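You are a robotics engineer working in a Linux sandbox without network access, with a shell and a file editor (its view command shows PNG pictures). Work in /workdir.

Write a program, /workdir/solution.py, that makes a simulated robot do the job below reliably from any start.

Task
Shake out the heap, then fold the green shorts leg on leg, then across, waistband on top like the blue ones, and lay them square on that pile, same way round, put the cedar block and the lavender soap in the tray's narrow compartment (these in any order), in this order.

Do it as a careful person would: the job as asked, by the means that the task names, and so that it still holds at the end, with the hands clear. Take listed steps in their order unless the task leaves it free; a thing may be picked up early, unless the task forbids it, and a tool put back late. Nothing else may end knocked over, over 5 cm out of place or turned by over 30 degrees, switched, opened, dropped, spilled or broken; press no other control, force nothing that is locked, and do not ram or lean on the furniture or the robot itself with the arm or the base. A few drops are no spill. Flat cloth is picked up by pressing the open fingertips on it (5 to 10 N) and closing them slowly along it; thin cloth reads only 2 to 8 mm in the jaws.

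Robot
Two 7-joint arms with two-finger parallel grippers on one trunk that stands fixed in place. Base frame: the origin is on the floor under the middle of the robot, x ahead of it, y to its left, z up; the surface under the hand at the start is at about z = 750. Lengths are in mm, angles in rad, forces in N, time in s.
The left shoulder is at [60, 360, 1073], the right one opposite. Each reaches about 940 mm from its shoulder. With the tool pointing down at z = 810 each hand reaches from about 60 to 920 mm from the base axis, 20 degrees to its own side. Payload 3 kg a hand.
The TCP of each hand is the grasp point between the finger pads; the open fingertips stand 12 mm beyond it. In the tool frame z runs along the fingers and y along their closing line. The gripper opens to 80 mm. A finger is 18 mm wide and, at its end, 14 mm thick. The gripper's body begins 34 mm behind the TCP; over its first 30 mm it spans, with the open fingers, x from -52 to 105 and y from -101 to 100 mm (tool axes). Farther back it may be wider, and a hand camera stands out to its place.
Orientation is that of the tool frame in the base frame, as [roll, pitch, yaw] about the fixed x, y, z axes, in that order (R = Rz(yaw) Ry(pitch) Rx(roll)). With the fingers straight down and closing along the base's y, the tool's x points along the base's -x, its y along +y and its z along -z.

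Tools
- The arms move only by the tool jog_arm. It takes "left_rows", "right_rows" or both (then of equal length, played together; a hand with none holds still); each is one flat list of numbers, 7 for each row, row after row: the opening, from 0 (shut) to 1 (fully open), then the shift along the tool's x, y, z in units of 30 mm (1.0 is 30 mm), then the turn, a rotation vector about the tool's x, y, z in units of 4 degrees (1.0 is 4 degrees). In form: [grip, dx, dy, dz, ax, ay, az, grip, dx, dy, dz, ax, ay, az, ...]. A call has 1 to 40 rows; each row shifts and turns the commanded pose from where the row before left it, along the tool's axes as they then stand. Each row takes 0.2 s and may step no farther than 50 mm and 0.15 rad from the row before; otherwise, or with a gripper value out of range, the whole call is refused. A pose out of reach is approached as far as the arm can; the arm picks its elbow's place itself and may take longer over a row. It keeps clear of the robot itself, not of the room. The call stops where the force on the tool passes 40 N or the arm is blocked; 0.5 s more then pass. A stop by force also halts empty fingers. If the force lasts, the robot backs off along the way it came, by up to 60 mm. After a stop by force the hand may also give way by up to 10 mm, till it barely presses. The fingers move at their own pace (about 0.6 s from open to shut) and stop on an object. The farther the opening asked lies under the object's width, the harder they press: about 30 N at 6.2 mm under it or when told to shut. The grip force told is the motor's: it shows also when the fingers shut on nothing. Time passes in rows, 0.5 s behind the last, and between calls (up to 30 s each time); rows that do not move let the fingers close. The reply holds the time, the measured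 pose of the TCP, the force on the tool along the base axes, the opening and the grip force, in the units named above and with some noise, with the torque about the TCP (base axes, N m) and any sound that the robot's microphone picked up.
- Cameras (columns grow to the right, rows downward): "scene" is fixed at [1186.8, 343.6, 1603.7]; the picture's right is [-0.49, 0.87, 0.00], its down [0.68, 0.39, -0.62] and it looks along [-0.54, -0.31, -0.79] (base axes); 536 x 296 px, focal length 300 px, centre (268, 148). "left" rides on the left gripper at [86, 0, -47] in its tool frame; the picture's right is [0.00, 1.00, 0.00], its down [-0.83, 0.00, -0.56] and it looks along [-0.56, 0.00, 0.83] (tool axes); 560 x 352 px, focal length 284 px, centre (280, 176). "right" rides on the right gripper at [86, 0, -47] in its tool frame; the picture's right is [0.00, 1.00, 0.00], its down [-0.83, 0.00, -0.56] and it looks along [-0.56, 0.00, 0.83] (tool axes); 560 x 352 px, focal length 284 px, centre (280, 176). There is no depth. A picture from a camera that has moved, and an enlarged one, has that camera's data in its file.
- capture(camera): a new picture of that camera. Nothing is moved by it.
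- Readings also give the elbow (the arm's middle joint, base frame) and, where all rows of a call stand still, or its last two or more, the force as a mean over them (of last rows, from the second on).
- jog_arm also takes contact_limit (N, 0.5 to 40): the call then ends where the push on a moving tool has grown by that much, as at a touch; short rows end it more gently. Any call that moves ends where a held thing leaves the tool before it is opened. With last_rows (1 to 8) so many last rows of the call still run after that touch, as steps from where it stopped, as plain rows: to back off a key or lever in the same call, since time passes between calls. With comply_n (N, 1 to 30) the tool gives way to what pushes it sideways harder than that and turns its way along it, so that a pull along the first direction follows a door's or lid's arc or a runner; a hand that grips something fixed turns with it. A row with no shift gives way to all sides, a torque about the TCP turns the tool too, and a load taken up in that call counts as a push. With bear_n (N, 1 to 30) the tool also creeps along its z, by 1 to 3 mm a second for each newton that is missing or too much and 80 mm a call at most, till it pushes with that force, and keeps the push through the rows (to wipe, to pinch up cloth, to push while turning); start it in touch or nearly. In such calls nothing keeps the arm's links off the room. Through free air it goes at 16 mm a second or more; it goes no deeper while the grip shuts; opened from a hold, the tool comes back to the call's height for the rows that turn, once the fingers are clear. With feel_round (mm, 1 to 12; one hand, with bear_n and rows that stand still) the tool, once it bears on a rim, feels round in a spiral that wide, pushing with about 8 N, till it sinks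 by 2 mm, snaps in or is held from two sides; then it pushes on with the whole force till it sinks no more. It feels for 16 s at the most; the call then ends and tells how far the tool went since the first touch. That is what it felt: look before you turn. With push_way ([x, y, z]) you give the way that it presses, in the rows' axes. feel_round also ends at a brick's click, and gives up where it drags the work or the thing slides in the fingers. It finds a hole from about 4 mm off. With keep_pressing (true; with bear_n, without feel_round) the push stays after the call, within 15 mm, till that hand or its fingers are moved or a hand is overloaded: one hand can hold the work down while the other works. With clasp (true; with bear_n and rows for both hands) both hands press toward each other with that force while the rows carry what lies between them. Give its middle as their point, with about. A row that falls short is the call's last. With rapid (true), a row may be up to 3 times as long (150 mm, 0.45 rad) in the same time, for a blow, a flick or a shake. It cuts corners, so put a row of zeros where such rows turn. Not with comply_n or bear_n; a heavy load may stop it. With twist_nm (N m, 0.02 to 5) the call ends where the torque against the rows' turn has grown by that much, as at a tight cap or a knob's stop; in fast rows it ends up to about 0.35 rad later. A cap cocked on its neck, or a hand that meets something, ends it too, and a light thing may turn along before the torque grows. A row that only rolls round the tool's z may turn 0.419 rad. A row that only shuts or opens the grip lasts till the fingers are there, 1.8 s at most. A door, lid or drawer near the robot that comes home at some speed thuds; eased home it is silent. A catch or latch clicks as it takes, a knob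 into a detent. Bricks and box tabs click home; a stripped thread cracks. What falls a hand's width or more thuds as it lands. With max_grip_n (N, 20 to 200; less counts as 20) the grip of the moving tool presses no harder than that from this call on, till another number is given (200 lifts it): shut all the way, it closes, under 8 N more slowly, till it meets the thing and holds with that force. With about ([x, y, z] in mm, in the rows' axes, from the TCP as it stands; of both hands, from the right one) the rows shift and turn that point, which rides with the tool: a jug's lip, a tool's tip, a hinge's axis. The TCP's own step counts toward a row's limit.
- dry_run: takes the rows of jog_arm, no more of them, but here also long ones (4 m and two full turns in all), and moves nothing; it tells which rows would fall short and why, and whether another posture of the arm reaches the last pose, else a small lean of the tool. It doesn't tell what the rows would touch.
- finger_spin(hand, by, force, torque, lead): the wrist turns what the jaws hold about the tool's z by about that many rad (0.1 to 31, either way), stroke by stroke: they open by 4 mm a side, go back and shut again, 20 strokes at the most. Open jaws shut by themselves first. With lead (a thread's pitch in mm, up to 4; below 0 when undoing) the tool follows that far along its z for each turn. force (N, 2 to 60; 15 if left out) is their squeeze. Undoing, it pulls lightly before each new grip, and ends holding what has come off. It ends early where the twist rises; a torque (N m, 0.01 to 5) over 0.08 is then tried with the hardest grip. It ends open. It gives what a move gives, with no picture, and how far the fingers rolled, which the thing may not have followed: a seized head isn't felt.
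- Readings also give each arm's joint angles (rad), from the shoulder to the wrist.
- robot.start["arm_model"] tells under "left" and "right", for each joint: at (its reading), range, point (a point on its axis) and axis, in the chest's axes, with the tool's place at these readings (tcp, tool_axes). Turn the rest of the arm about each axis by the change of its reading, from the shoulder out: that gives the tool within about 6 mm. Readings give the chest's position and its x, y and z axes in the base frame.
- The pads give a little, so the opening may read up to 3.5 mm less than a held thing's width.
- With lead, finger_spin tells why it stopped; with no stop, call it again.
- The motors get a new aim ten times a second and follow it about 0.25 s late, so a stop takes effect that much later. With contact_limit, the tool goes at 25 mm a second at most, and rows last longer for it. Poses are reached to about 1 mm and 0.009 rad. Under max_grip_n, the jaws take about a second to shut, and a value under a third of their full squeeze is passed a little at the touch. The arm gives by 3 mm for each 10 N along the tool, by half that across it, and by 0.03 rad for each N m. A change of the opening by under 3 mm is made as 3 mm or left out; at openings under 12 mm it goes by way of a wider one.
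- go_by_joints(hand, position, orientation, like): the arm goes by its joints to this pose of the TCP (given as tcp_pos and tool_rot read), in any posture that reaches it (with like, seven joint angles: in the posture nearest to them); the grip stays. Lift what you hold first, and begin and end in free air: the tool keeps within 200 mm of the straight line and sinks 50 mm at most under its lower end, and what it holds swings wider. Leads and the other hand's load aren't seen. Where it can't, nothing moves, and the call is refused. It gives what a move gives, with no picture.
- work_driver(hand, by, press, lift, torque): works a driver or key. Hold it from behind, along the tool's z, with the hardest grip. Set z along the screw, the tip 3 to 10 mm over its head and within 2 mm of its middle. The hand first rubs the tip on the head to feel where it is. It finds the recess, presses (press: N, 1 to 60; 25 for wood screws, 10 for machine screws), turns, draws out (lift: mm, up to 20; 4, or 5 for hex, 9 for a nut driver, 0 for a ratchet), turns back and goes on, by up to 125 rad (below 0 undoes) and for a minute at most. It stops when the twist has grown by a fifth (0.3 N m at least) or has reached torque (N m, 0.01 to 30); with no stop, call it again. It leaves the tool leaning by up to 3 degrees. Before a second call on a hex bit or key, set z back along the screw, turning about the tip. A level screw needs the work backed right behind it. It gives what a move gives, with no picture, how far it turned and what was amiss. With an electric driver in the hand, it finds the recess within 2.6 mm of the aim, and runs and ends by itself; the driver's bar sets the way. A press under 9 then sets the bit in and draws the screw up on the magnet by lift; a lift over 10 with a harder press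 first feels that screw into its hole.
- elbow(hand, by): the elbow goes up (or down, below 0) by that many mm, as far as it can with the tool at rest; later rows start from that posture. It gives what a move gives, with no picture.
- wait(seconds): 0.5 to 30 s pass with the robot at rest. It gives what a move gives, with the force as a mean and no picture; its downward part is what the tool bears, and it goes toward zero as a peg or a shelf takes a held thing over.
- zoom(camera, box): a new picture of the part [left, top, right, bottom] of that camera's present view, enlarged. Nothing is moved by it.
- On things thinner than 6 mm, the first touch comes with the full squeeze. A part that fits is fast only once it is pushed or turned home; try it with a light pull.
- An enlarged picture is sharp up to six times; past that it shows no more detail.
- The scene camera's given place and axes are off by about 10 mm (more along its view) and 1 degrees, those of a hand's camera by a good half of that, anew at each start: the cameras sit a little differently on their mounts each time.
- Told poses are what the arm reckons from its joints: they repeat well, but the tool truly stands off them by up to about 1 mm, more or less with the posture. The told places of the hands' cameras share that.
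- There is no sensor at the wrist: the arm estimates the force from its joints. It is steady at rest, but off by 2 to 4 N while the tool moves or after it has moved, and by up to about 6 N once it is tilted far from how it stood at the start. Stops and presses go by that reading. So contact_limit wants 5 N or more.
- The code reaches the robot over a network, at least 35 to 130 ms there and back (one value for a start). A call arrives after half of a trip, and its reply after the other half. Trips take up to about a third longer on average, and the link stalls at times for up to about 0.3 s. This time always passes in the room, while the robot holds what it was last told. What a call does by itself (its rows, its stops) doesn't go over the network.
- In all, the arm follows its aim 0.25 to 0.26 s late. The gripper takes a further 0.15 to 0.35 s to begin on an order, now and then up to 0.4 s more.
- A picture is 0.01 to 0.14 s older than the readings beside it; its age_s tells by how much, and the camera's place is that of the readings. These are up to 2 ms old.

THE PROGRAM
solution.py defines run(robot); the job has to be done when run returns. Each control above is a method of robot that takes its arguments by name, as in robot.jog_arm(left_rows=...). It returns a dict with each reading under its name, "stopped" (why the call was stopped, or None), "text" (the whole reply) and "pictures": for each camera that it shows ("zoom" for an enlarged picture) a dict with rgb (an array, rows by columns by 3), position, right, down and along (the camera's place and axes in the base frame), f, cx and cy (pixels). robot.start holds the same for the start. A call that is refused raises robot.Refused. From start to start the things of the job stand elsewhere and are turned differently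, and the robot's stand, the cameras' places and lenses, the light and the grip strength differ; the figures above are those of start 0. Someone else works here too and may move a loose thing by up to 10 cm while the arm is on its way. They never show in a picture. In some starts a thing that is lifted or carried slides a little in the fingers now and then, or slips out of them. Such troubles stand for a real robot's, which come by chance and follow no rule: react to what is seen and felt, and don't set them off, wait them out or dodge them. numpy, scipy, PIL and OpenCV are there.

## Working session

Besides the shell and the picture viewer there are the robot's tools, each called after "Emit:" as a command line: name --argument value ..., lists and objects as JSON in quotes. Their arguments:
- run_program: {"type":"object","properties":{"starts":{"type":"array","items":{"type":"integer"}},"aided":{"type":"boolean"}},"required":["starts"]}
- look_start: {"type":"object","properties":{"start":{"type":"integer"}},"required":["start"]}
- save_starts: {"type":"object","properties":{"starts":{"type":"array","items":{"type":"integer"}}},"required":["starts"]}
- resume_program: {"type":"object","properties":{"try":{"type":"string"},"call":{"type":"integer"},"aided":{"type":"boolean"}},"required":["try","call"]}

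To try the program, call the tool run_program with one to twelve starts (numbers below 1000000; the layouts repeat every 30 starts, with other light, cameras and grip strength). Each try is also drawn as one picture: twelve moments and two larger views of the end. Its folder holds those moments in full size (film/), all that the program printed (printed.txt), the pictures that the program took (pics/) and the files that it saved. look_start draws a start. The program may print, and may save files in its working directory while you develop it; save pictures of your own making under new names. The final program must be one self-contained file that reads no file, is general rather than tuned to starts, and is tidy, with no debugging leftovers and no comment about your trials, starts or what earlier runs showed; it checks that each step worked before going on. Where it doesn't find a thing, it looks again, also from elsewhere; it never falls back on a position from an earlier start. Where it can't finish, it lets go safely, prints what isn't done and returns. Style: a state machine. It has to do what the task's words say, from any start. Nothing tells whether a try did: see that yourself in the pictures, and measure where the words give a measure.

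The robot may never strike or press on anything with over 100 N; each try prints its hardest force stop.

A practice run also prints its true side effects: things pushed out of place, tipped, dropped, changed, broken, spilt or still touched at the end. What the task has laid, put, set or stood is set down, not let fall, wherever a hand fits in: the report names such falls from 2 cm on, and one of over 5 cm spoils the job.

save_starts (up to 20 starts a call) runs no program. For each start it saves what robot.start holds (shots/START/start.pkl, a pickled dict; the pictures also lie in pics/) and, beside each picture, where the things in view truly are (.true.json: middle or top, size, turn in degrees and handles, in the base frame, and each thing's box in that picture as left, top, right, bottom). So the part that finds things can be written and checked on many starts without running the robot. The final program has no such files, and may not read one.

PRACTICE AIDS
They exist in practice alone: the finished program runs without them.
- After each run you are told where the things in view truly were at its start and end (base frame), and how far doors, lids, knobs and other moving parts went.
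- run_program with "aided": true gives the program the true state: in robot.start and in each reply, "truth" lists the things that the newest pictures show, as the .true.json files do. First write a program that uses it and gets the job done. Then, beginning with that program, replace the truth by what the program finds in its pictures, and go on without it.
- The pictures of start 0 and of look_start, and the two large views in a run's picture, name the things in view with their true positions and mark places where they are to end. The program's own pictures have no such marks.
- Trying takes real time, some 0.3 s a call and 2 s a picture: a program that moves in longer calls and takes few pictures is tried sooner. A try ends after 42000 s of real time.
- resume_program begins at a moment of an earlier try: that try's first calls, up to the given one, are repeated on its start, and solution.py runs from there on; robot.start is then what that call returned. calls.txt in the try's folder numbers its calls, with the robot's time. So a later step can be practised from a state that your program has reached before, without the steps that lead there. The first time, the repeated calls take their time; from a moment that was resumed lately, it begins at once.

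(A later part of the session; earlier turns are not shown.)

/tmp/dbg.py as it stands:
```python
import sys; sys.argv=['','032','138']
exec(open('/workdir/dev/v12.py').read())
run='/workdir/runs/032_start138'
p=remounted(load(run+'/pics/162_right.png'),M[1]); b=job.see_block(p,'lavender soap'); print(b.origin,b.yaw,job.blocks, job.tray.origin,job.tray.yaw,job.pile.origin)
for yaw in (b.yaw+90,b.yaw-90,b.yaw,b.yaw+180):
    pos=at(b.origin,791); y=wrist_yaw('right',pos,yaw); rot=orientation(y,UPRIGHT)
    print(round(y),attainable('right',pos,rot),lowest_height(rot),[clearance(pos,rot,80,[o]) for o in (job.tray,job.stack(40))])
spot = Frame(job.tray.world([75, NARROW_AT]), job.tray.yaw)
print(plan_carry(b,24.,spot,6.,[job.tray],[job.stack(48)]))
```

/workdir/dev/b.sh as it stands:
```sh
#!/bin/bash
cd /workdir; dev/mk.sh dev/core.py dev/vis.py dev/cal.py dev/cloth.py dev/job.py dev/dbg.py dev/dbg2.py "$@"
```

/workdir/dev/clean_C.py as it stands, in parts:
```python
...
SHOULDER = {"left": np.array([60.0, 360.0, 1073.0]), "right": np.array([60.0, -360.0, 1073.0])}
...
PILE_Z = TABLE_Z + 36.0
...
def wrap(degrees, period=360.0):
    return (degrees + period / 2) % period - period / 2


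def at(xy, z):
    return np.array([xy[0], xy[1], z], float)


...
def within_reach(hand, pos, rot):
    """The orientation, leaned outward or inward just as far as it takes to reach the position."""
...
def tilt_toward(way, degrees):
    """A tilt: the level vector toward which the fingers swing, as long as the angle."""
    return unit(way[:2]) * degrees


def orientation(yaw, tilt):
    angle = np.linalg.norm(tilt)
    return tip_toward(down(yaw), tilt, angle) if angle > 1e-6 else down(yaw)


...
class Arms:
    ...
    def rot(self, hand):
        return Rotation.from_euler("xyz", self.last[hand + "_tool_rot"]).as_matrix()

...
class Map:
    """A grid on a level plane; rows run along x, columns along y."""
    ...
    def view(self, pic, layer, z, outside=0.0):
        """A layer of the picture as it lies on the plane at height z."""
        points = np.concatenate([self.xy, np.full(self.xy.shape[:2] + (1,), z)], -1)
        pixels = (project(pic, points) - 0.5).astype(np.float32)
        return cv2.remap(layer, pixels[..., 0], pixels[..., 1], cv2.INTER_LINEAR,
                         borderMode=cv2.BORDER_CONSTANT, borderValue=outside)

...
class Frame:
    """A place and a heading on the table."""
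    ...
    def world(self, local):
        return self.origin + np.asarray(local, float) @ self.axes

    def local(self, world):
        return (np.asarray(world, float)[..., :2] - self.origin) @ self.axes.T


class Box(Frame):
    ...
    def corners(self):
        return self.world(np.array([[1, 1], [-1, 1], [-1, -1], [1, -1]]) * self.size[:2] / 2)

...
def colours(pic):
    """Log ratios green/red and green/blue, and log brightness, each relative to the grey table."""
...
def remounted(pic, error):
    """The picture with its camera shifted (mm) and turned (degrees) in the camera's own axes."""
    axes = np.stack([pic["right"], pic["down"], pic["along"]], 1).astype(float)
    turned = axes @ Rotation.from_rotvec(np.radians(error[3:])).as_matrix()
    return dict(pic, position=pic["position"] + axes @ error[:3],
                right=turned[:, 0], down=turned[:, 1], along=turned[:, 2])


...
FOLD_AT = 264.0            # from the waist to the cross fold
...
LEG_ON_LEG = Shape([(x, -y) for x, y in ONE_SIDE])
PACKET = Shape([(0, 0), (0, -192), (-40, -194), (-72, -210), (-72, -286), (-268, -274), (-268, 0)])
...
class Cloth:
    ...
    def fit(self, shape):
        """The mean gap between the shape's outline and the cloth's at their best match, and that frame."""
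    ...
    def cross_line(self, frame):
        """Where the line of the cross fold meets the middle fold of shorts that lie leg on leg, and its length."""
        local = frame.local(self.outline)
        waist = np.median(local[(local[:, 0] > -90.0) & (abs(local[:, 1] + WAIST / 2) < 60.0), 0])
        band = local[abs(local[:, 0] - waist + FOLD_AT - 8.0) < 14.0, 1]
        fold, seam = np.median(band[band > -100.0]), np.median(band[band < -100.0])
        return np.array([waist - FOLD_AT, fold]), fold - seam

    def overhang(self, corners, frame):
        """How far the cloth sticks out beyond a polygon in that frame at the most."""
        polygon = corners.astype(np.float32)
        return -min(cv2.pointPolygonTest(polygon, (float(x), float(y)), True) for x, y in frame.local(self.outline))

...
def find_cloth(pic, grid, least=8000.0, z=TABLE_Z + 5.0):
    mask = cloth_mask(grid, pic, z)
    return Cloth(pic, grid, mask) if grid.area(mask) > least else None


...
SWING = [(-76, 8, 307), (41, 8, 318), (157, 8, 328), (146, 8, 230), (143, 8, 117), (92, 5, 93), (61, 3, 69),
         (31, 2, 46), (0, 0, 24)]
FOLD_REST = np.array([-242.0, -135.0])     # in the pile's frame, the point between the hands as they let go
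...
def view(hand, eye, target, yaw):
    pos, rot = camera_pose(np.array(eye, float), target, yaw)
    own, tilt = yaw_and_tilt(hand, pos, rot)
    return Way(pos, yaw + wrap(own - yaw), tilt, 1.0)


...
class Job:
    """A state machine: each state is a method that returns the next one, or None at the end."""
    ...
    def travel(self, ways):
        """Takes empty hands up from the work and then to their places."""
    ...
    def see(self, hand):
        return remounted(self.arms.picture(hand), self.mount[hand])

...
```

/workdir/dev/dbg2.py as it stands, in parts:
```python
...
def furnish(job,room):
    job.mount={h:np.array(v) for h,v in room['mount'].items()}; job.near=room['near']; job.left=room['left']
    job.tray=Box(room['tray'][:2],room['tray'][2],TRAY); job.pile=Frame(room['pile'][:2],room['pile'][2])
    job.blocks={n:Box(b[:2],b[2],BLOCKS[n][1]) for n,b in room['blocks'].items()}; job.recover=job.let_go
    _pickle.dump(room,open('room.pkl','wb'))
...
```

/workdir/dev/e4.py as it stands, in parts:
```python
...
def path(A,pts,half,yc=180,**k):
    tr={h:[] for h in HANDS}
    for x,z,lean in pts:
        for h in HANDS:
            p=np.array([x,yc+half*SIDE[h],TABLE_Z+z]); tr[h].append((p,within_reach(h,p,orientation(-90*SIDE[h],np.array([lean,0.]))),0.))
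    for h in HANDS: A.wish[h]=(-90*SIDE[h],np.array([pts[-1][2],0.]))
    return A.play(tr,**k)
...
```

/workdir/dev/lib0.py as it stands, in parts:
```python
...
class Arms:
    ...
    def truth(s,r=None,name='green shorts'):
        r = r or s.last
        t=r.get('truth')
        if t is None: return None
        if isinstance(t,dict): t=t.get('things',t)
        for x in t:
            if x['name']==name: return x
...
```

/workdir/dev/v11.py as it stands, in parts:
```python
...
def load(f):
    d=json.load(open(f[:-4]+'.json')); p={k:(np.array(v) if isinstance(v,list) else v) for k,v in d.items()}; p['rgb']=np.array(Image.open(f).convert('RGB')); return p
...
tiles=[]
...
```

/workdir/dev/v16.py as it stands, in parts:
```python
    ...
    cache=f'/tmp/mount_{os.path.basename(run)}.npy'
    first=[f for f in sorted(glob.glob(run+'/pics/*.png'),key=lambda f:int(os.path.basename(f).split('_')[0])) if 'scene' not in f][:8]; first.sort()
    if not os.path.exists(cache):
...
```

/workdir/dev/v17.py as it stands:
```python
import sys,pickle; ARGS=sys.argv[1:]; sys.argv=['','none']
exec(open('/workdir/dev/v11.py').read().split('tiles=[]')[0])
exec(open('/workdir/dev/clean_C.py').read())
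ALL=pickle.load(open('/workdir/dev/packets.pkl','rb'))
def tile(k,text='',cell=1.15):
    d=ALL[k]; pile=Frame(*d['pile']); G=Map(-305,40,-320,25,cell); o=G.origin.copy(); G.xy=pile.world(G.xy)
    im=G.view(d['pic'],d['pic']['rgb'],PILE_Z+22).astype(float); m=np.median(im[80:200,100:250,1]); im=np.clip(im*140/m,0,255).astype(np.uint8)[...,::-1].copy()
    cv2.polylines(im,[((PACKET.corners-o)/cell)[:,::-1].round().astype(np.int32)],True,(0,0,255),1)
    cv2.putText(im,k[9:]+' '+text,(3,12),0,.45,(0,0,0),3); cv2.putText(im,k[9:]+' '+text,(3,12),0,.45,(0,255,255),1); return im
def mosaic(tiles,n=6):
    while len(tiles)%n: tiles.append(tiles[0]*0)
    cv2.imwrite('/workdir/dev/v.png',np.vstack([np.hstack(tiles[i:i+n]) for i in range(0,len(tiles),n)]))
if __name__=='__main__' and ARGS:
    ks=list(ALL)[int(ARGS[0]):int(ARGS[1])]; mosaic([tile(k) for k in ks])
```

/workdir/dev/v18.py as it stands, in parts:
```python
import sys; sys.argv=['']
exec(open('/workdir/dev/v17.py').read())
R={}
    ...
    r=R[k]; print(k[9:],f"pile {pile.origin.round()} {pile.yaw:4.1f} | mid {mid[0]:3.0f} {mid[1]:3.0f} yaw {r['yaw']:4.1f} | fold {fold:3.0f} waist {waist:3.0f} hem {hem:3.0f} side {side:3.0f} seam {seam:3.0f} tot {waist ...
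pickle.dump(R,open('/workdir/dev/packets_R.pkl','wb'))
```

```bash
cd /workdir && cat > dev/v19.py <<'EOF'
import sys; sys.argv=['']
exec(open('/workdir/dev/v17.py').read())
R=pickle.load(open('/workdir/dev/packets_R.pkl','rb'))
for k,d in ALL.items():
    run=os.path.dirname(os.path.dirname(d['f']))
    calls=[l.split() for l in open(run+'/calls.txt') if l[0].isdigit()]
    caps=[i for i,c in enumerate(calls) if c[3]=='capture']
    fs=sorted([f for f in glob.glob(run+'/pics/*.png') if not os.path.basename(f).startswith('000')],key=lambda f:int(os.path.basename(f).split('_')[0]))
    if len(fs)!=len(caps): print('mismatch',len(fs),len(caps))
    i=caps[fs.index(d['f'])]; j=caps[fs.index(d['f'])-1]
    dur=[round(float(calls[n][1])-float(calls[n-1][1]),1) for n in range(j+1,i) if calls[n][3]=='jog_arm']
    pile=Frame(*d['pile']); r=R[k]; leans=[]
    for *shift,h in SWING[1:5]:
        pos=at(pile.world(FOLD_REST+shift+[0,106]),PILE_Z+h); rot=within_reach('left',pos,orientation(-90+pile.yaw,tilt_toward(pile.origin-SHOULDER['left'][:2],25.))); leans.append(round(np.degrees(np.arccos(-rot[2,2]))))
    r['call']=int(calls[j][0])
    print(k[9:],calls[j][0],dur[-9:-5],leans,f"mid {r['mid'][0]:3.0f} yaw {r['yaw']:4.1f} ridge {r['ridge']:.2f}")
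EOF
python3 dev/v19.py
```

```text
172_202 151 [3.8, 5.8, 2.4, 2.7] [25, 25, 25, 25] mid  -7 yaw  1.7 ridge 0.34
174_152 107 [3.7, 6.0, 2.4, 7.0] [25, 25, 25, 25] mid  -6 yaw  0.8 ridge 0.40
175_203 155 [3.9, 6.7, 2.5, 7.2] [25, 25, 25, 25] mid  -4 yaw -0.9 ridge 0.14
177_126 86 [3.8, 5.8, 2.5, 2.3] [25, 25, 25, 25] mid   3 yaw  1.3 ridge 0.07
178_130 89 [4.6, 5.9, 2.3, 7.4] [25, 25, 25, 25] mid   5 yaw -1.0 ridge 0.12
179_154 111 [3.8, 5.8, 2.6, 7.1] [25, 25, 25, 25] mid   3 yaw  0.7 ridge 0.09
180_119 78 [3.8, 5.7, 2.5, 6.9] [25, 25, 25, 25] mid  -3 yaw  0.2 ridge 0.07
182_115 75 [4.6, 6.2, 2.4, 2.2] [25, 30, 25, 25] mid   6 yaw  1.0 ridge 0.08
189_168 122 [3.8, 6.2, 2.3, 2.3] [25, 29, 25, 25] mid   5 yaw  0.6 ridge 0.24
189_268 213 [3.8, 6.2, 2.3, 2.6] [25, 29, 25, 25] mid   4 yaw  2.7 ridge 0.17
194_126 86 [3.9, 6.2, 2.4, 2.9] [25, 28, 25, 25] mid   2 yaw  0.6 ridge 0.04
194_226 173 [4.1, 6.1, 2.9, 6.9] [25, 28, 25, 25] mid  14 yaw  4.8 ridge 0.03
194_323 263 [4.0, 6.1, 2.4, 2.9] [25, 28, 25, 25] mid   4 yaw  0.6 ridge 0.03
198_199 149 [3.9, 5.8, 2.4, 2.5] [25, 25, 25, 25] mid   9 yaw  0.1 ridge 0.13
203_114 75 [3.8, 6.0, 2.4, 7.1] [25, 43, 34, 32] mid   5 yaw -0.9 ridge 0.08
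211_150 107 [3.7, 5.8, 2.4, 7.0] [25, 25, 25, 25] mid -11 yaw -0.6 ridge 0.40
211_299 241 [3.9, 6.7, 2.6, 2.7] [25, 25, 25, 25] mid -19 yaw  0.6 ridge 0.55
211_392 329 [3.8, 5.8, 2.4, 7.3] [25, 25, 25, 25] mid -19 yaw  2.1 ridge 0.44
211_484 417 [4.8, 5.8, 2.5, 2.5] [25, 25, 25, 25] mid -21 yaw  3.1 ridge 0.42
211_714 639 [3.7, 6.0, 2.4, 6.9] [25, 25, 25, 25] mid  -5 yaw  3.1 ridge 0.30
213_121 80 [4.6, 5.8, 2.5, 2.3] [25, 25, 25, 25] mid  -2 yaw  1.0 ridge 0.21
213_251 196 [3.9, 5.8, 2.4, 2.7] [25, 25, 25, 25] mid  -3 yaw -0.5 ridge 0.15
213_360 298 [4.0, 5.8, 3.1, 3.1] [25, 25, 25, 25] mid  -2 yaw  1.3 ridge 0.14
213_469 401 [3.9, 6.0, 2.4, 2.9] [25, 25, 25, 25] mid  -2 yaw  0.8 ridge 0.14
214_380 316 [3.8, 5.9, 2.4, 2.9] [25, 25, 25, 25] mid   8 yaw -1.9 ridge 0.03
214_477 408 [3.7, 5.8, 2.3, 3.1] [25, 25, 25, 25] mid   6 yaw -1.5 ridge 0.04
214_592 519 [3.7, 6.0, 2.3, 2.3] [25, 25, 25, 25] mid   3 yaw -2.8 ridge 0.07
214_763 685 [3.7, 6.0, 2.5, 2.2] [25, 25, 25, 25] mid   5 yaw -3.4 ridge 0.06
214_948 864 [3.9, 6.0, 2.4, 6.9] [25, 25, 25, 25] mid   4 yaw -2.7 ridge 0.05
214_1053 968 [3.8, 5.7, 2.3, 2.7] [25, 25, 25, 25] mid   1 yaw  1.4 ridge 0.04
215_293 237 [3.7, 6.0, 2.3, 3.1] [25, 25, 25, 25] mid   3 yaw -1.6 ridge 0.04
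216_199 150 [4.0, 5.8, 2.4, 2.1] [25, 25, 25, 25] mid   1 yaw -1.9 ridge 0.17
216_298 241 [4.6, 5.8, 2.3, 2.5] [25, 25, 25, 25] mid  -3 yaw -0.2 ridge 0.05
217_137 94 [4.6, 5.8, 2.3, 2.4] [25, 25, 25, 25] mid  -0 yaw  0.5 ridge 0.06
217_365 302 [3.8, 6.8, 2.4, 3.0] [25, 25, 25, 25] mid  -5 yaw  0.7 ridge 0.03
217_474 406 [3.7, 6.0, 2.4, 3.1] [25, 25, 25, 25] mid  -6 yaw  1.4 ridge 0.03
218_118 78 [4.6, 6.0, 2.4, 6.9] [25, 25, 25, 25] mid   5 yaw -3.3 ridge 0.18
218_218 166 [3.8, 6.8, 2.4, 3.1] [25, 25, 25, 25] mid   8 yaw -3.6 ridge 0.20
218_351 289 [3.9, 6.2, 2.5, 7.3] [25, 25, 25, 25] mid   2 yaw -1.9 ridge 0.22
218_460 393 [3.8, 6.1, 2.4, 3.0] [25, 25, 25, 25] mid   0 yaw  1.2 ridge 0.21
218_565 493 [4.2, 6.0, 2.4, 3.3] [25, 25, 25, 25] mid   5 yaw -2.3 ridge 0.23
218_789 710 [4.9, 6.2, 2.5, 6.9] [25, 25, 25, 25] mid -14 yaw  0.6 ridge 0.19
220_131 90 [3.8, 5.8, 2.3, 6.9] [25, 25, 25, 25] mid   5 yaw -0.8 ridge 0.15
220_269 214 [3.7, 6.0, 2.3, 2.3] [25, 25, 25, 25] mid   2 yaw -1.2 ridge 0.28
220_368 306 [4.0, 5.8, 2.4, 2.8] [25, 25, 25, 25] mid   0 yaw -0.2 ridge 0.19
220_517 448 [3.8, 5.9, 2.4, 7.4] [25, 25, 25, 25] mid  -5 yaw -2.3 ridge 0.17
221_117 78 [3.7, 6.0, 2.3, 2.8] [25, 25, 25, 25] mid   3 yaw -3.8 ridge 0.07
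221_221 169 [3.9, 5.9, 2.3, 2.7] [25, 25, 25, 25] mid   2 yaw  0.9 ridge 0.10
221_387 324 [3.8, 5.9, 2.4, 3.1] [25, 25, 25, 25] mid   1 yaw -2.2 ridge 0.11
221_528 459 [3.7, 6.0, 2.3, 3.1] [25, 25, 25, 25] mid  -3 yaw  1.3 ridge 0.09
221_727 652 [3.9, 6.0, 2.3, 2.6] [25, 25, 25, 25] mid  -6 yaw  2.8 ridge 0.06
226_113 75 [4.0, 6.0, 2.4, 2.1] [25, 25, 25, 25] mid -11 yaw -2.0 ridge 0.04
226_215 163 [4.0, 6.0, 2.5, 7.0] [25, 25, 25, 25] mid  -1 yaw -1.9 ridge 0.05
231_495 427 [4.3, 6.0, 2.4, 3.0] [25, 25, 25, 25] mid  -0 yaw  2.6 ridge 0.18
231_611 538 [4.7, 6.2, 2.4, 1.7] [25, 25, 25, 25] mid  -2 yaw  1.2 ridge 0.19
231_747 671 [4.0, 6.0, 2.4, 2.3] [25, 25, 25, 25] mid  -0 yaw -0.6 ridge 0.18
231_848 770 [3.9, 6.0, 2.4, 2.2] [25, 25, 25, 25] mid  -2 yaw  1.7 ridge 0.14
236_128 89 [3.7, 5.8, 2.4, 2.4] [25, 25, 25, 25] mid  -8 yaw -1.5 ridge 0.20
```

```bash
cd /workdir && ls -t dev/e*.py | head -12 | tr '\n' ' '; grep -l -E 'SWING|lay_on_pile' dev/e*.py | tr '\n' ' '; echo; cat dev/dbg.py dev/dbg2.py; for f in $(grep -l -E 'SWING' dev/e*.py | xargs ls -t | head -1); do echo "== $f"; cat $f; done
```

```text
dev/e21.py dev/e20.py dev/e12.py dev/e19.py dev/e19h.py dev/e18.py dev/e17.py dev/e16.py dev/e15.py dev/e12m.py dev/e14.py dev/e13.py 

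import time as _time, pickle as _pickle
_T0=_time.time(); _LOG=open('log.txt','w'); _DATA=[]
def dlog(*a):
    print(*a,file=_LOG,flush=True)
_call=Arms.call
def _logged(self,name,**k):
    r=_call(self,name,**k)
    self.n=getattr(self,'n',0)+1
    if name=='go_by_joints' or name=='capture' and getattr(self,'tag','') in('look','check_legs','check_pile'): dlog('  % joints',name,*[np.round(self.last[h+'_joint angles'],1) for h in HANDS])
    extra=[l for l in r['text'].split('\n') if not l.startswith(('stops so far','left_','right_','chest','clock','left joints','right joints','pictures'))]
    t=truth(r) or {}
    if name in('capture','zoom'):
        for c,p in r['pictures'].items():
            _pickle.dump({'pic':p,'cam':k['camera'],'truth':r.get('truth'),'tcp':{h:(self.pos(h),self.rot(h),self.gap(h)) for h in HANDS},'tag':getattr(self,'tag','')},open(f'p{self.n:03d}.pkl','wb'))
        dlog(f"[{self.n}] {name} {k['camera']} {getattr(self,'tag','')}")
    else:
        f=lambda v:' '.join(f'{x:.0f}' for x in v)
        dlog(f"[{self.n} {r.get('clock',0):.1f}s {_time.time()-_T0:.0f}r] {getattr(self,'tag','')} "+' '.join(f"{h[0].upper()}({f(self.pos(h))}) g{self.gap(h)} f({f(self.force(h))})" for h in HANDS),'|',' / '.join(f(c) for c in t.get('own_corners',[])+[t.get('neck',[])]),t.get('lies_open',''),t.get('top_z',''),' '.join(extra)[:400])
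    return r
Arms.call=_logged
_play=Arms.play
def _played(self,tracks,**o):
    ok=_play(self,tracks,**o)
    if not ok and not self.last['stopped']:
        dlog('  # OFF',{h:((self.pos(h)-t[-1][0]).round(),round(Rotation.from_matrix(t[-1][1].T@self.rot(h)).magnitude(),3),np.round(self.last[h+'_joint angles'],2)) for h,t in tracks.items()})
    return ok
Arms.play=_played
def truth(r,name='green shorts'):
    for x in r.get('truth') or []:
        if x['name']==name: return x
def variant(robot,n):
    return int(abs(robot.start['left_tcp_pos'][0]*10+robot.start['right_tcp_pos'][1]*30))%n

def note(*a):
    with np.printoptions(precision=1,suppress=True):
        dlog('  #',*[round(float(x),2) if isinstance(x,float) else x for x in a])
LIMIT=1e9; STOP=lambda job,name:False
def _step(self,state):
    name=state.__name__; self.arms.tag='check_legs' if name=='look' and self.lays[-1]=='legs' else name
    if STOP(self,name): return None
    if self.arms.last.get('clock',0)>LIMIT and name in('look','fetch'): dlog('TIME'); return self.finish
    try: r=state()
    except (Mishap,ValueError,self.arms.robot.Refused) as m:
        note('MISHAP',name,m); r=self.recover
    if name in('look','check_legs') and r: note('->',r.__name__,self.hold if r.__name__ in('take_corners',) else '',self.lays[-3:],self.cloth and self.cloth.area)
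    if name=='check_pile' and self.cloth:
        l=self.pile.local(self.cloth.outline); note('packet',l.min(0),l.max(0),self.cloth.area,self.neat)
    if name=='survey' and self.pile:
        room=dict(mount={h:self.mount[h].round(3).tolist() for h in HANDS},near=float(self.near),left=float(self.left),tray=[*self.tray.origin.round(1).tolist(),round(float(self.tray.yaw),2)],pile=[*self.pile.origin.round(1).tolist(),round(float(self.pile.yaw),2)],blocks={n:[*b.origin.round(1).tolist(),round(float(b.yaw),1)] for n,b in self.blocks.items()})
        dlog('ROOM',room); _pickle.dump(room,open('room.pkl','wb'))
    if name=='put_block': note('put',self.block and self.tray.local(self.block.origin))
    return r
Job.step=_step
def _from(self,state):
    while state:
        self.visits[state.__name__]+=1; state=self.step(state)
Job.run_from=_from
_fit=Cloth.fit
def _fitted(self,shape):
    g,f=_fit(self,shape); note('fit',[k for k,v in globals().items() if v is shape][0],g,f.origin,f.yaw); return g,f
Cloth.fit=_fitted
_hl=hanging_length
def hanging_length(*a):
    r=_hl(*a); note('length',r); return r
_pb=Job.plan_block
def _planned(self,name,block):
    r=_pb(self,name,block); note('carry',name,block.origin,block.yaw,r and r.__dict__); return r
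Job.plan_block=_planned
_aim=Job.aim
def _aimed(self,p):
    r=_aim(self,p); note('aim',*[x for h in p for x in (p[h].corner.tip,r[h].corner.tip)]); return r
Job.aim=_aimed
def furnish(job,room):
    job.mount={h:np.array(v) for h,v in room['mount'].items()}; job.near=room['near']; job.left=room['left']
    job.tray=Box(room['tray'][:2],room['tray'][2],TRAY); job.pile=Frame(room['pile'][:2],room['pile'][2])
    job.blocks={n:Box(b[:2],b[2],BLOCKS[n][1]) for n,b in room['blocks'].items()}; job.recover=job.let_go
    _pickle.dump(room,open('room.pkl','wb'))
def snap(job,tag):
    old=getattr(job.arms,'tag',''); job.arms.tag=tag; job.arms.zoom('scene',[110,20,380,200]); job.arms.tag=old
Way.__repr__=lambda w:f'Way({np.round(w.pos)},{w.yaw:.0f},{np.round(w.tilt)},{w.grip})'
_reaches=Arms.reaches
def _reached(self,w):
    r=_reaches(self,w)
    if not r: note('GATE',[v[-1].pos for v in w.values()])
    return r
Arms.reaches=_reached
== devcat: dev: Is a directory
```

```bash
cd /workdir && cat > dev/x22.py <<'EOF'
# usage: x22.py RUN 'python overrides'  -> debug build that folds across and lays on the pile
import sys; RUN,OVER=sys.argv[1],' '.join(sys.argv[2:]); sys.argv=['']
exec(open('/workdir/dev/v17.py').read())
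d=[v for k,v in ALL.items() if k.startswith(RUN)][0]
room=dict(mount={'left':d['M'][0].tolist(),'right':d['M'][1].tolist()},near=float(d['near']),left=float(d['left']),tray=[*d['tray'][0].tolist(),d['tray'][1]],pile=[*d['pile'][0].tolist(),d['pile'][1]],blocks={})
open('/workdir/dev/e22.py','w').write(f'''
ROOM={room}
{OVER}
def run(robot):
    global STOP
    job=Job(robot); furnish(job,ROOM); job.lays=['heap','waist','legs']
    STOP=lambda job,name:name in('fetch','seek_block','lift_heap','let_go')
    job.run_from(job.look)
    c,pile=job.cloth,job.pile; t=truth(job.arms.last) or {{}}
    l=pile.local(c.outline); g,fr=c.fit(PACKET); mid=pile.local(fr.world(PACKET.middle))-PACKET.middle
    fold=np.median(l[(l[:,0]<-200)&(abs(l[:,1]+135)<100),0])+268; waist=np.median(l[(l[:,0]>-60)&(abs(l[:,1]+96)<65),0])
    h=l[(l[:,1]<-230)&(l[:,1]>-255)&(l[:,0]>-150),0]; hem=np.median(h)+72 if len(h) else -60
    side=np.median(l[(l[:,1]>-60)&(abs(l[:,0]+134)<100),1])
    G=Map(-235,-65,-190,-35,2); G.xy=pile.world(G.xy); L=G.view(c.pic,colours(c.pic)[...,2].copy(),PILE_Z+24); pr=ndimage.gaussian_filter1d(L.mean(1),3); n=np.arange(len(pr)); pr-=np.polyval(np.polyfit(n,pr,1),n)
    print(f"mid {{mid.round()}} yaw {{wrap(fr.yaw-pile.yaw):.1f}} fold {{fold:.0f}} waist {{waist:.0f}} hem {{hem:.0f}} side {{side:.0f}} own {{c.overhang(PACKET.hull,fr):.0f}} hull {{c.overhang(PACKET.hull,pile):.0f}} notch {{c.overhang(PACKET.corners,pile):.0f}} area {{c.area/PACKET.area:.2f}} ridge {{np.ptp(pr):.2f}}")
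    print('true',[pile.local(p).round().tolist() for p in t.get('own_corners',[])],{{k:v for k,v in t.items() if k in('size','top_z','lies_open')}})
    for eye in SIDE_EYES:
        job.travel({{'left':view('left',at(pile.world(eye[:2]),eye[2]),at(pile.world([-130,-60]),PILE_Z),-90.0)}}); job.see('left')
SIDE_EYES=globals().get('SIDE_EYES',[(-130,230,930)])
''')
os.system('/workdir/dev/b.sh dev/e22.py')
EOF
cat > dev/v22.py <<'EOF'
import sys,glob,pickle,numpy as np,cv2
rows=[]
for t in sys.argv[1:]:
    run=glob.glob(f'/workdir/runs/{t}_*')[0]; ps=[pickle.load(open(f,'rb')) for f in sorted(glob.glob(run+'/p0*.pkl'))[-2:]]
    a=ps[0]['pic']['rgb'][60:340,110:430]; b=ps[1]['pic']['rgb'][110:250,120:440]; b=cv2.resize(b,None,fx=2,fy=2,interpolation=cv2.INTER_CUBIC)
    im=np.clip(255*(np.hstack([a,b])/255.)**.65,0,255).astype(np.uint8)[...,::-1].copy(); cv2.putText(im,run.split('/')[-1],(5,15),0,.5,(0,255,255),1); rows.append(im)
if len(rows)>2:
    if len(rows)%2: rows.append(rows[0]*0)
    rows=[np.hstack(rows[i:i+2]) for i in range(0,len(rows),2)]
cv2.imwrite('/workdir/dev/v.png',np.vstack(rows))
EOF
python3 dev/x22.py 038_start211 ''; sed -n 104,109p runs/038_start211/calls.txt
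```

```text
104 220.8 s go_by_joints
105 220.9 s capture
106 221.1 s dry_run
107 221.2 s capture
108 224.1 s jog_arm
109 225.3 s jog_arm
```

Emit:
resume_program --try "038_start211" --call 106 --aided true

```text
start 211: the program ran to its end; ended at 263 s after 19 calls; force stops 0; side effects: none; picture: runs/039_start211/film.png
truly, at the start (base frame, mm): green shorts middle [576.0, 117.0, 781.0], its own corners (two of the hem, then the upper outer ends) [[530.0, 158.0, 751.0], [550.0, 50.0, 751.0], [561.0, 39.0, 783.0], [470.0, 115.0, 752.0]], the middle of its top edge [610.0, 37.0, 807.0], 22% lying open; cedar block middle [778.0, -206.0, 761.0], turned -113.0 degrees; tray's narrow compartment top [556.0, -186.0, 756.0], turned -90.0 degrees; lavender soap middle [781.0, -307.0, 762.0], turned -97.0 degrees; folded blue shorts middle [555.0, -400.0, 780.0], turned -90.0 degrees; pine linen tray middle [555.0, -355.0, 762.0], turned -90.0 degrees; folded blue shorts middle [539.0, -412.0, 764.0], turned -91.0 degrees
truly, at the end (base frame, mm): green shorts middle [525.0, -382.0, 801.0], its own corners (two of the hem, then the upper outer ends) [[577.0, -520.0, 790.0], [606.0, -513.0, 802.0], [676.0, -437.0, 791.0], [670.0, -455.0, 805.0]], the middle of its top edge [682.0, -277.0, 815.0], 29% lying open; cedar block middle [778.0, -206.0, 761.0], turned -113.0 degrees; tray's narrow compartment top [556.0, -186.0, 756.0], turned -90.0 degrees; lavender soap middle [781.0, -307.0, 762.0], turned -97.0 degrees; pine linen tray middle [555.0, -355.0, 762.0], turned -90.0 degrees; folded blue shorts middle [555.0, -400.0, 780.0], turned -90.0 degrees; folded blue shorts middle [539.0, -412.0, 764.0], turned -91.0 degrees
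mid [-11. -12.] yaw -1.3 fold -13 waist -11 hem -5 side -12 own 8 hull 15 notch 20 area 1.01 ridge 0.28
true [[-108.0, -276.0], [-79.0, -269.0], [-10.0, -192.0], [-16.0, -210.0]] {'top_z': 829.0, 'lies_open': 0.29}
```

```bash
cd /workdir && cp dev/clean_C.py solution.py && ls runs | tail -2 && python3 dev/v22.py 039 && cut -c1-210 runs/039_start211/log.txt | grep -v '%' | tail -22
```

```text
038_start236
039_start211
  # -> check_legs  ['heap', 'waist', 'legs'] 116484.0
  # fit LEG_ON_LEG 6.43 [385.5 404.8] 90.5
  # -> fold_across  ['heap', 'waist', 'legs'] 116484.0
[3] capture right fold_across
[4 225.5s 1452r] fold_across L(360 146 838) g75.6 f(-0 1 -1) R(658 150 836) g76.0 f(-0 -1 0) | 658 -54 762 / 640 -13 752 / 560 413 753 / 574 405 785 / 392 408 768 0.46 791.0 
[5 226.7s 1454r] fold_across L(402 146 775) g75.6 f(0 1 -1) R(614 150 775) g76.0 f(0 -2 -1) | 657 -54 762 / 640 -13 752 / 560 413 753 / 574 405 784 / 392 408 768 0.46 791.0 
[6 231.4s 1492r] fold_across L(404 146 769) g9.5 f(1 1 8) R(616 151 768) g7.6 f(-3 1 7) | 668 -27 762 / 645 -3 753 / 560 384 753 / 578 370 782 / 398 379 773 0.41 791.0 
[7 235.2s 1543r] fold_across L(510 252 1090) g7.2 f(-0 0 -3) R(512 41 1088) g7.2 f(-1 -1 -1) | 476 -4 899 / 509 9 896 / 504 90 833 / 549 70 854 / 551 245 840 0.09 1107.0 
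[8 241.0s 1608r] lay_on_pile L(370 -264 1088) g7.2 f(0 1 -1) R(369 -475 1090) g7.2 f(-1 -1 -2) | 333 -520 902 / 367 -509 898 / 371 -430 834 / 403 -452 856 / 423 -282 843 0.08 1109.0 
[9 243.5s 1646r] lay_on_pile L(449 -272 811) g8.0 f(6 0 10) R(446 -485 813) g8.0 f(6 2 12) | 577 -520 790 / 606 -513 802 / 677 -434 794 / 673 -453 814 / 685 -276 814 0.27 834.0 
[10 250.8s 1737r] lay_on_pile L(450 -272 815) g29.6 f(2 1 -0) R(447 -485 815) g30.4 f(1 -1 -0) | 577 -520 790 / 606 -513 802 / 677 -434 793 / 674 -452 814 / 684 -275 812 0.27 835.0 
[11 252.0s 1750r] lay_on_pile L(401 -271 840) g29.6 f(0 1 -2) R(398 -484 842) g30.4 f(0 0 -2) | 577 -520 790 / 606 -513 802 / 677 -433 794 / 671 -454 814 / 682 -277 815 0.29 829.0 
[12 254.2s 1763r] smooth L(451 189 1261) g79.8 f(-0 1 -1) R(398 -484 842) g30.4 f(-1 -2 -1) | 577 -520 790 / 606 -513 802 / 677 -433 794 / 671 -454 814 / 682 -277 815 0.29 829.0 
[13 256.4s 1766r] smooth L(451 188 1261) g79.8 f(-0 0 0) R(659 -396 888) g36.5 f(-1 0 -1) | 577 -520 790 / 606 -513 802 / 677 -433 794 / 671 -454 814 / 682 -277 815 0.29 829.0 
[14 259.1s 1785r] smooth L(452 188 1261) g79.8 f(0 0 0) R(658 -395 878) g36.5 f(-1 0 -0) | 577 -520 790 / 606 -513 802 / 676 -437 791 / 670 -455 805 / 682 -277 815 0.29 829.0 
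[15 260.8s 1786r] check_pile L(452 188 1261) g79.8 f(1 2 0) R(535 -340 1123) g79.8 f(-0 -1 -0) | 577 -520 790 / 606 -513 802 / 676 -437 791 / 670 -455 805 / 682 -277 815 0.29 829.0 
[16] capture right check_pile
  # fit PACKET 3.61 [ 679.7 -260. ] -1.87
  # packet [-283.3 -292.3] [-1.2 -4. ] 69466.5 False
  # fit PACKET 3.61 [ 679.7 -260. ] -1.87
[17 263.4s 1789r] fetch L(560 -112 928) g79.8 f(-0 -1 1) R(535 -340 1122) g79.8 f(-0 -1 -1) | 577 -520 790 / 606 -513 802 / 676 -437 791 / 670 -455 805 / 682 -277 815 0.29 829.0 
[18] capture left fetch
```

View /workdir/dev/v.png

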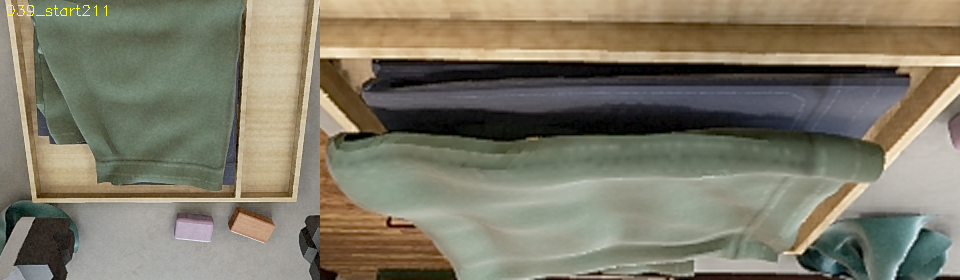

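```bash
cd /workdir && cat > dev/v20.py <<'EOF'
import sys; sys.argv=['']
exec(open('/workdir/dev/v17.py').read())
R=pickle.load(open('/workdir/dev/packets_R.pkl','rb'))
G=Map(-400,120,-420,120,1.0)
def field(poly):
    m=np.zeros(G.xy.shape[:2],np.uint8); cv2.fillPoly(m,[(np.reshape(poly,(-1,2))-G.origin)[:,::-1].round().astype(np.int32)],1); return ndimage.distance_transform_edt(m==0)
FH,FN=field(PACKET.hull),field(PACKET.corners)
def meas(r,dx=0,dy=0,dyaw=0):
    l=Frame(PACKET.middle+[dx,dy],dyaw).world(r['l']-PACKET.middle); i=(l-G.origin).round().astype(int)
    lo,hi=l.min(0)-PACKET.corners.min(0),l.max(0)-PACKET.corners.max(0)
    off=max(abs(np.array([lo,hi,hi-lo])).max(),3.5*abs(r['yaw']+dyaw)); ok=r['gap']<8.5 and r['area']>.92 and r['own']<15
    return ok,off,FH[i[:,0],i[:,1]].max(),FN[i[:,0],i[:,1]].max()
def rates(ms):
    m=np.array(ms,float); ok=m[:,0]>0
    return f"off<17 {np.mean(ok&(m[:,1]<17)):.2f} off<20&hull<15 {np.mean(ok&(m[:,1]<20)&(m[:,2]<15)):.2f} &notch<25 {np.mean(ok&(m[:,1]<20)&(m[:,2]<15)&(m[:,3]<25)):.2f} <20 {np.mean(ok&(m[:,1]<20)&(m[:,2]<15)&(m[:,3]<20)):.2f} <15 {np.mean(ok&(m[:,1]<20)&(m[:,3]<15)):.2f} means {m[:,1:].mean(0).round(1)}"
if __name__=='__main__':
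  K=[k for k in R if k.startswith('038')]
  for dx in(-4,-2,0,2):
    for dy in(0,3,5,7): print(dx,dy,rates([meas(R[k],dx,dy) for k in K]))
  # regressions
  X=np.array([[ALL[k]['pile'][0][0]-675,ALL[k]['pile'][1],1] for k in K]); 
  for name,y in(('midx',[R[k]['mid'][0] for k in K]),('midy',[R[k]['mid'][1] for k in K]),('yaw',[R[k]['yaw'] for k in K]),('hem-waist',[R[k]['hem']-R[k]['waist'] for k in K])):
    y=np.array(y); st=np.array([k[9:12] for k in K]); w=np.sqrt(sum(((y[st==s]-y[st==s].mean())**2).sum() for s in set(st))/(len(y)-len(set(st))))
    print(name,'mean',y.mean().round(1),'sd',y.std().round(1),'within',w.round(1))
  for gain in(0,.3,.5,.7):
    ms=[]
    for s in sorted(set(k[9:12] for k in K)):
        c=np.zeros(3)
        for n,k in enumerate([k for k in K if k[9:12]==s]):
            r=R[k]
            if n: ms.append(meas(r,c[0]-1,c[1]+5,c[2]))
            c-=gain*(np.array([r['mid'][0]+1,r['mid'][1]+6,r['yaw']])+c)
    print(gain,rates(ms))
EOF
python3 dev/v20.py
```

```text
-4 0 off<17 0.58 off<20&hull<15 0.53 &notch<25 0.44 <20 0.37 <15 0.28 means [16.4 14.6 18.6]
-4 3 off<17 0.58 off<20&hull<15 0.60 &notch<25 0.53 <20 0.47 <15 0.35 means [16.3 13.9 18. ]
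-4 5 off<17 0.58 off<20&hull<15 0.60 &notch<25 0.53 <20 0.47 <15 0.35 means [16.3 13.7 17.7]
-4 7 off<17 0.56 off<20&hull<15 0.63 &notch<25 0.56 <20 0.51 <15 0.37 means [16.5 13.7 17.4]
-2 0 off<17 0.58 off<20&hull<15 0.60 &notch<25 0.49 <20 0.40 <15 0.26 means [15.8 14.1 19. ]
-2 3 off<17 0.58 off<20&hull<15 0.65 &notch<25 0.56 <20 0.44 <15 0.26 means [15.7 13.4 18.5]
-2 5 off<17 0.58 off<20&hull<15 0.65 &notch<25 0.56 <20 0.47 <15 0.28 means [15.8 13.1 18.2]
-2 7 off<17 0.56 off<20&hull<15 0.67 &notch<25 0.58 <20 0.51 <15 0.30 means [16.1 13.2 18. ]
0 0 off<17 0.60 off<20&hull<15 0.60 &notch<25 0.49 <20 0.40 <15 0.23 means [15.5 13.9 19.7]
0 3 off<17 0.60 off<20&hull<15 0.65 &notch<25 0.53 <20 0.40 <15 0.23 means [15.4 13.3 19.2]
0 5 off<17 0.60 off<20&hull<15 0.65 &notch<25 0.53 <20 0.42 <15 0.23 means [15.6 13.  19. ]
0 7 off<17 0.58 off<20&hull<15 0.67 &notch<25 0.56 <20 0.47 <15 0.28 means [15.9 12.9 18.8]
2 0 off<17 0.60 off<20&hull<15 0.56 &notch<25 0.42 <20 0.28 <15 0.23 means [15.6 14.1 20.5]
2 3 off<17 0.60 off<20&hull<15 0.60 &notch<25 0.47 <20 0.30 <15 0.23 means [15.6 13.5 20.1]
2 5 off<17 0.60 off<20&hull<15 0.60 &notch<25 0.47 <20 0.30 <15 0.23 means [15.7 13.2 19.9]
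2 7 off<17 0.58 off<20&hull<15 0.63 &notch<25 0.49 <20 0.33 <15 0.26 means [16.  13.1 19.7]
midx mean -2.0 sd 6.9 within 4.8
midy mean -6.6 sd 4.5 within 3.1
yaw mean -0.4 sd 1.9 within 1.7
hem-waist mean 9.3 sd 14.5 within 13.5
0 off<17 0.55 off<20&hull<15 0.68 &notch<25 0.61 <20 0.45 <15 0.26 means [15.7 12.8 18.3]
0.3 off<17 0.61 off<20&hull<15 0.58 &notch<25 0.55 <20 0.45 <15 0.29 means [15.1 12.3 16.8]
0.5 off<17 0.61 off<20&hull<15 0.61 &notch<25 0.58 <20 0.48 <15 0.32 means [15.4 12.3 16.4]
0.7 off<17 0.61 off<20&hull<15 0.68 &notch<25 0.65 <20 0.55 <15 0.39 means [15.6 12.5 16.3]
```

```bash
cd /workdir && cat > dev/v21.py <<'EOF'
import sys; sys.argv=['']
exec(open('/workdir/dev/v17.py').read())
R=pickle.load(open('/workdir/dev/packets_R.pkl','rb'))
for k,d in ALL.items():
    run=os.path.dirname(os.path.dirname(d['f'])); FOLD_AT=260. if k.startswith('037') else 264.
    fs=sorted(glob.glob(run+'/pics/*.png'),key=lambda f:int(os.path.basename(f).split('_')[0]))
    f=[f for f in fs[:fs.index(d['f'])] if 'left' in f][-1]; p=remounted(load(f),d['M'][0])
    c=find_cloth(p,Map(d['near']-60,d['near']+720,d['tray'][0][1]-150,d['left']+80,2.)); g,fr=c.fit(LEG_ON_LEG); start,width=c.cross_line(fr)
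    R[k].update(L=fr.local(c.outline)-start,lgap=g,larea=c.area/LEG_ON_LEG.area,width=width,lf=f,lframe=(fr.world(start),fr.yaw))
pickle.dump(R,open('/workdir/dev/packets_R.pkl','wb'))
EOF
python3 dev/v21.py; cat > dev/v23.py <<'EOF'
import pickle,numpy as np,cv2
R=pickle.load(open('/workdir/dev/packets_R.pkl','rb')); rows=[]; tiles=[]
def slope(l,x0,ys):
    q=l[(l[:,0]>x0)&(l[:,1]<ys[0])&(l[:,1]>ys[1])]; return -np.degrees(np.polyfit(q[:,1],q[:,0],1)[0])
for k,r in R.items():
    L,l=r['L'],r['l']
    h=L[(L[:,1]<-222)&(L[:,1]>-247)&(L[:,0]<-100),0]; hem=-np.median(h) if len(h) else 150
    wend=np.median(L[(L[:,0]>205)&(L[:,0]<235)&(L[:,1]<-120),1]); pend=np.median(l[(l[:,0]>-45)&(l[:,0]<-25)&(l[:,1]<-120),1])-r['side']
    seam=np.median(L[(abs(L[:,0]+90)<60)&(L[:,1]<-200),1])
    rows.append([hem,r['hem']-r['fold']+196,slope(L,200,(-30,-160)),slope(l,-60,(-38,-168)),wend,pend,seam,r['seam']-280-r['side'],r['larea'],r['area'],r['lgap'],r['ownn'],L[:,0].max(),l[:,0].max()-r['fold']+268,r['yaw']])
    im=np.full((190,190,3),255,np.uint8); px=lambda q:((q-[-310,-330])/2)[:,::-1].round().astype(np.int32)
    M=L.copy(); M[:,0]=abs(M[:,0])-268+r['fold']; M[:,1]+=r['side']
    cv2.polylines(im,[px(M)],True,(255,0,0),1); cv2.polylines(im,[px(l)],True,(0,140,0),1); cv2.putText(im,k[9:],(50,60),0,.45,(0,0,0),1); tiles.append(im)
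A=np.array(rows)
for i,n in enumerate(['hem','waist slope','band end','seam','area','gap/ownn','top']):
    x,y=A[:,2*i],A[:,2*i+1]; ok=np.isfinite(x+y); x,y=x[ok],y[ok]; print(n,'x',x.mean().round(2),x.std().round(2),'y',y.mean().round(2),y.std().round(2),'corr',np.corrcoef(x,y)[0,1].round(2),'slope',np.polyfit(x,y,1)[0].round(2))
print('yaw corr',[np.corrcoef(np.nan_to_num(A[:,i]),A[:,-1])[0,1].round(2) for i in(0,2,4,6)])
while len(tiles)%10: tiles.append(tiles[0]*0)
cv2.imwrite('/workdir/dev/v.png',np.vstack([np.hstack(tiles[i:i+10]) for i in range(0,len(tiles),10)]))
EOF
python3 dev/v23.py
```

```text
hem x 193.11 9.94 y 203.96 11.06 corr 0.17 slope 0.19
waist slope x -0.1 3.99 y 0.47 4.0 corr 0.51 slope 0.51
band end x -195.64 7.19 y -189.47 13.8 corr 0.21 slope 0.41
seam x -287.17 7.84 y -272.06 7.85 corr 0.6 slope 0.6
area x 1.05 0.04 y 0.97 0.02 corr 0.44 slope 0.26
gap/ownn x 7.03 1.26 y 15.15 7.36 corr 0.18 slope 1.03
top x 271.61 4.22 y 274.12 6.72 corr 0.5 slope 0.79
yaw corr [np.float64(0.22), np.float64(0.1), np.float64(0.48), np.float64(-0.06)]
```

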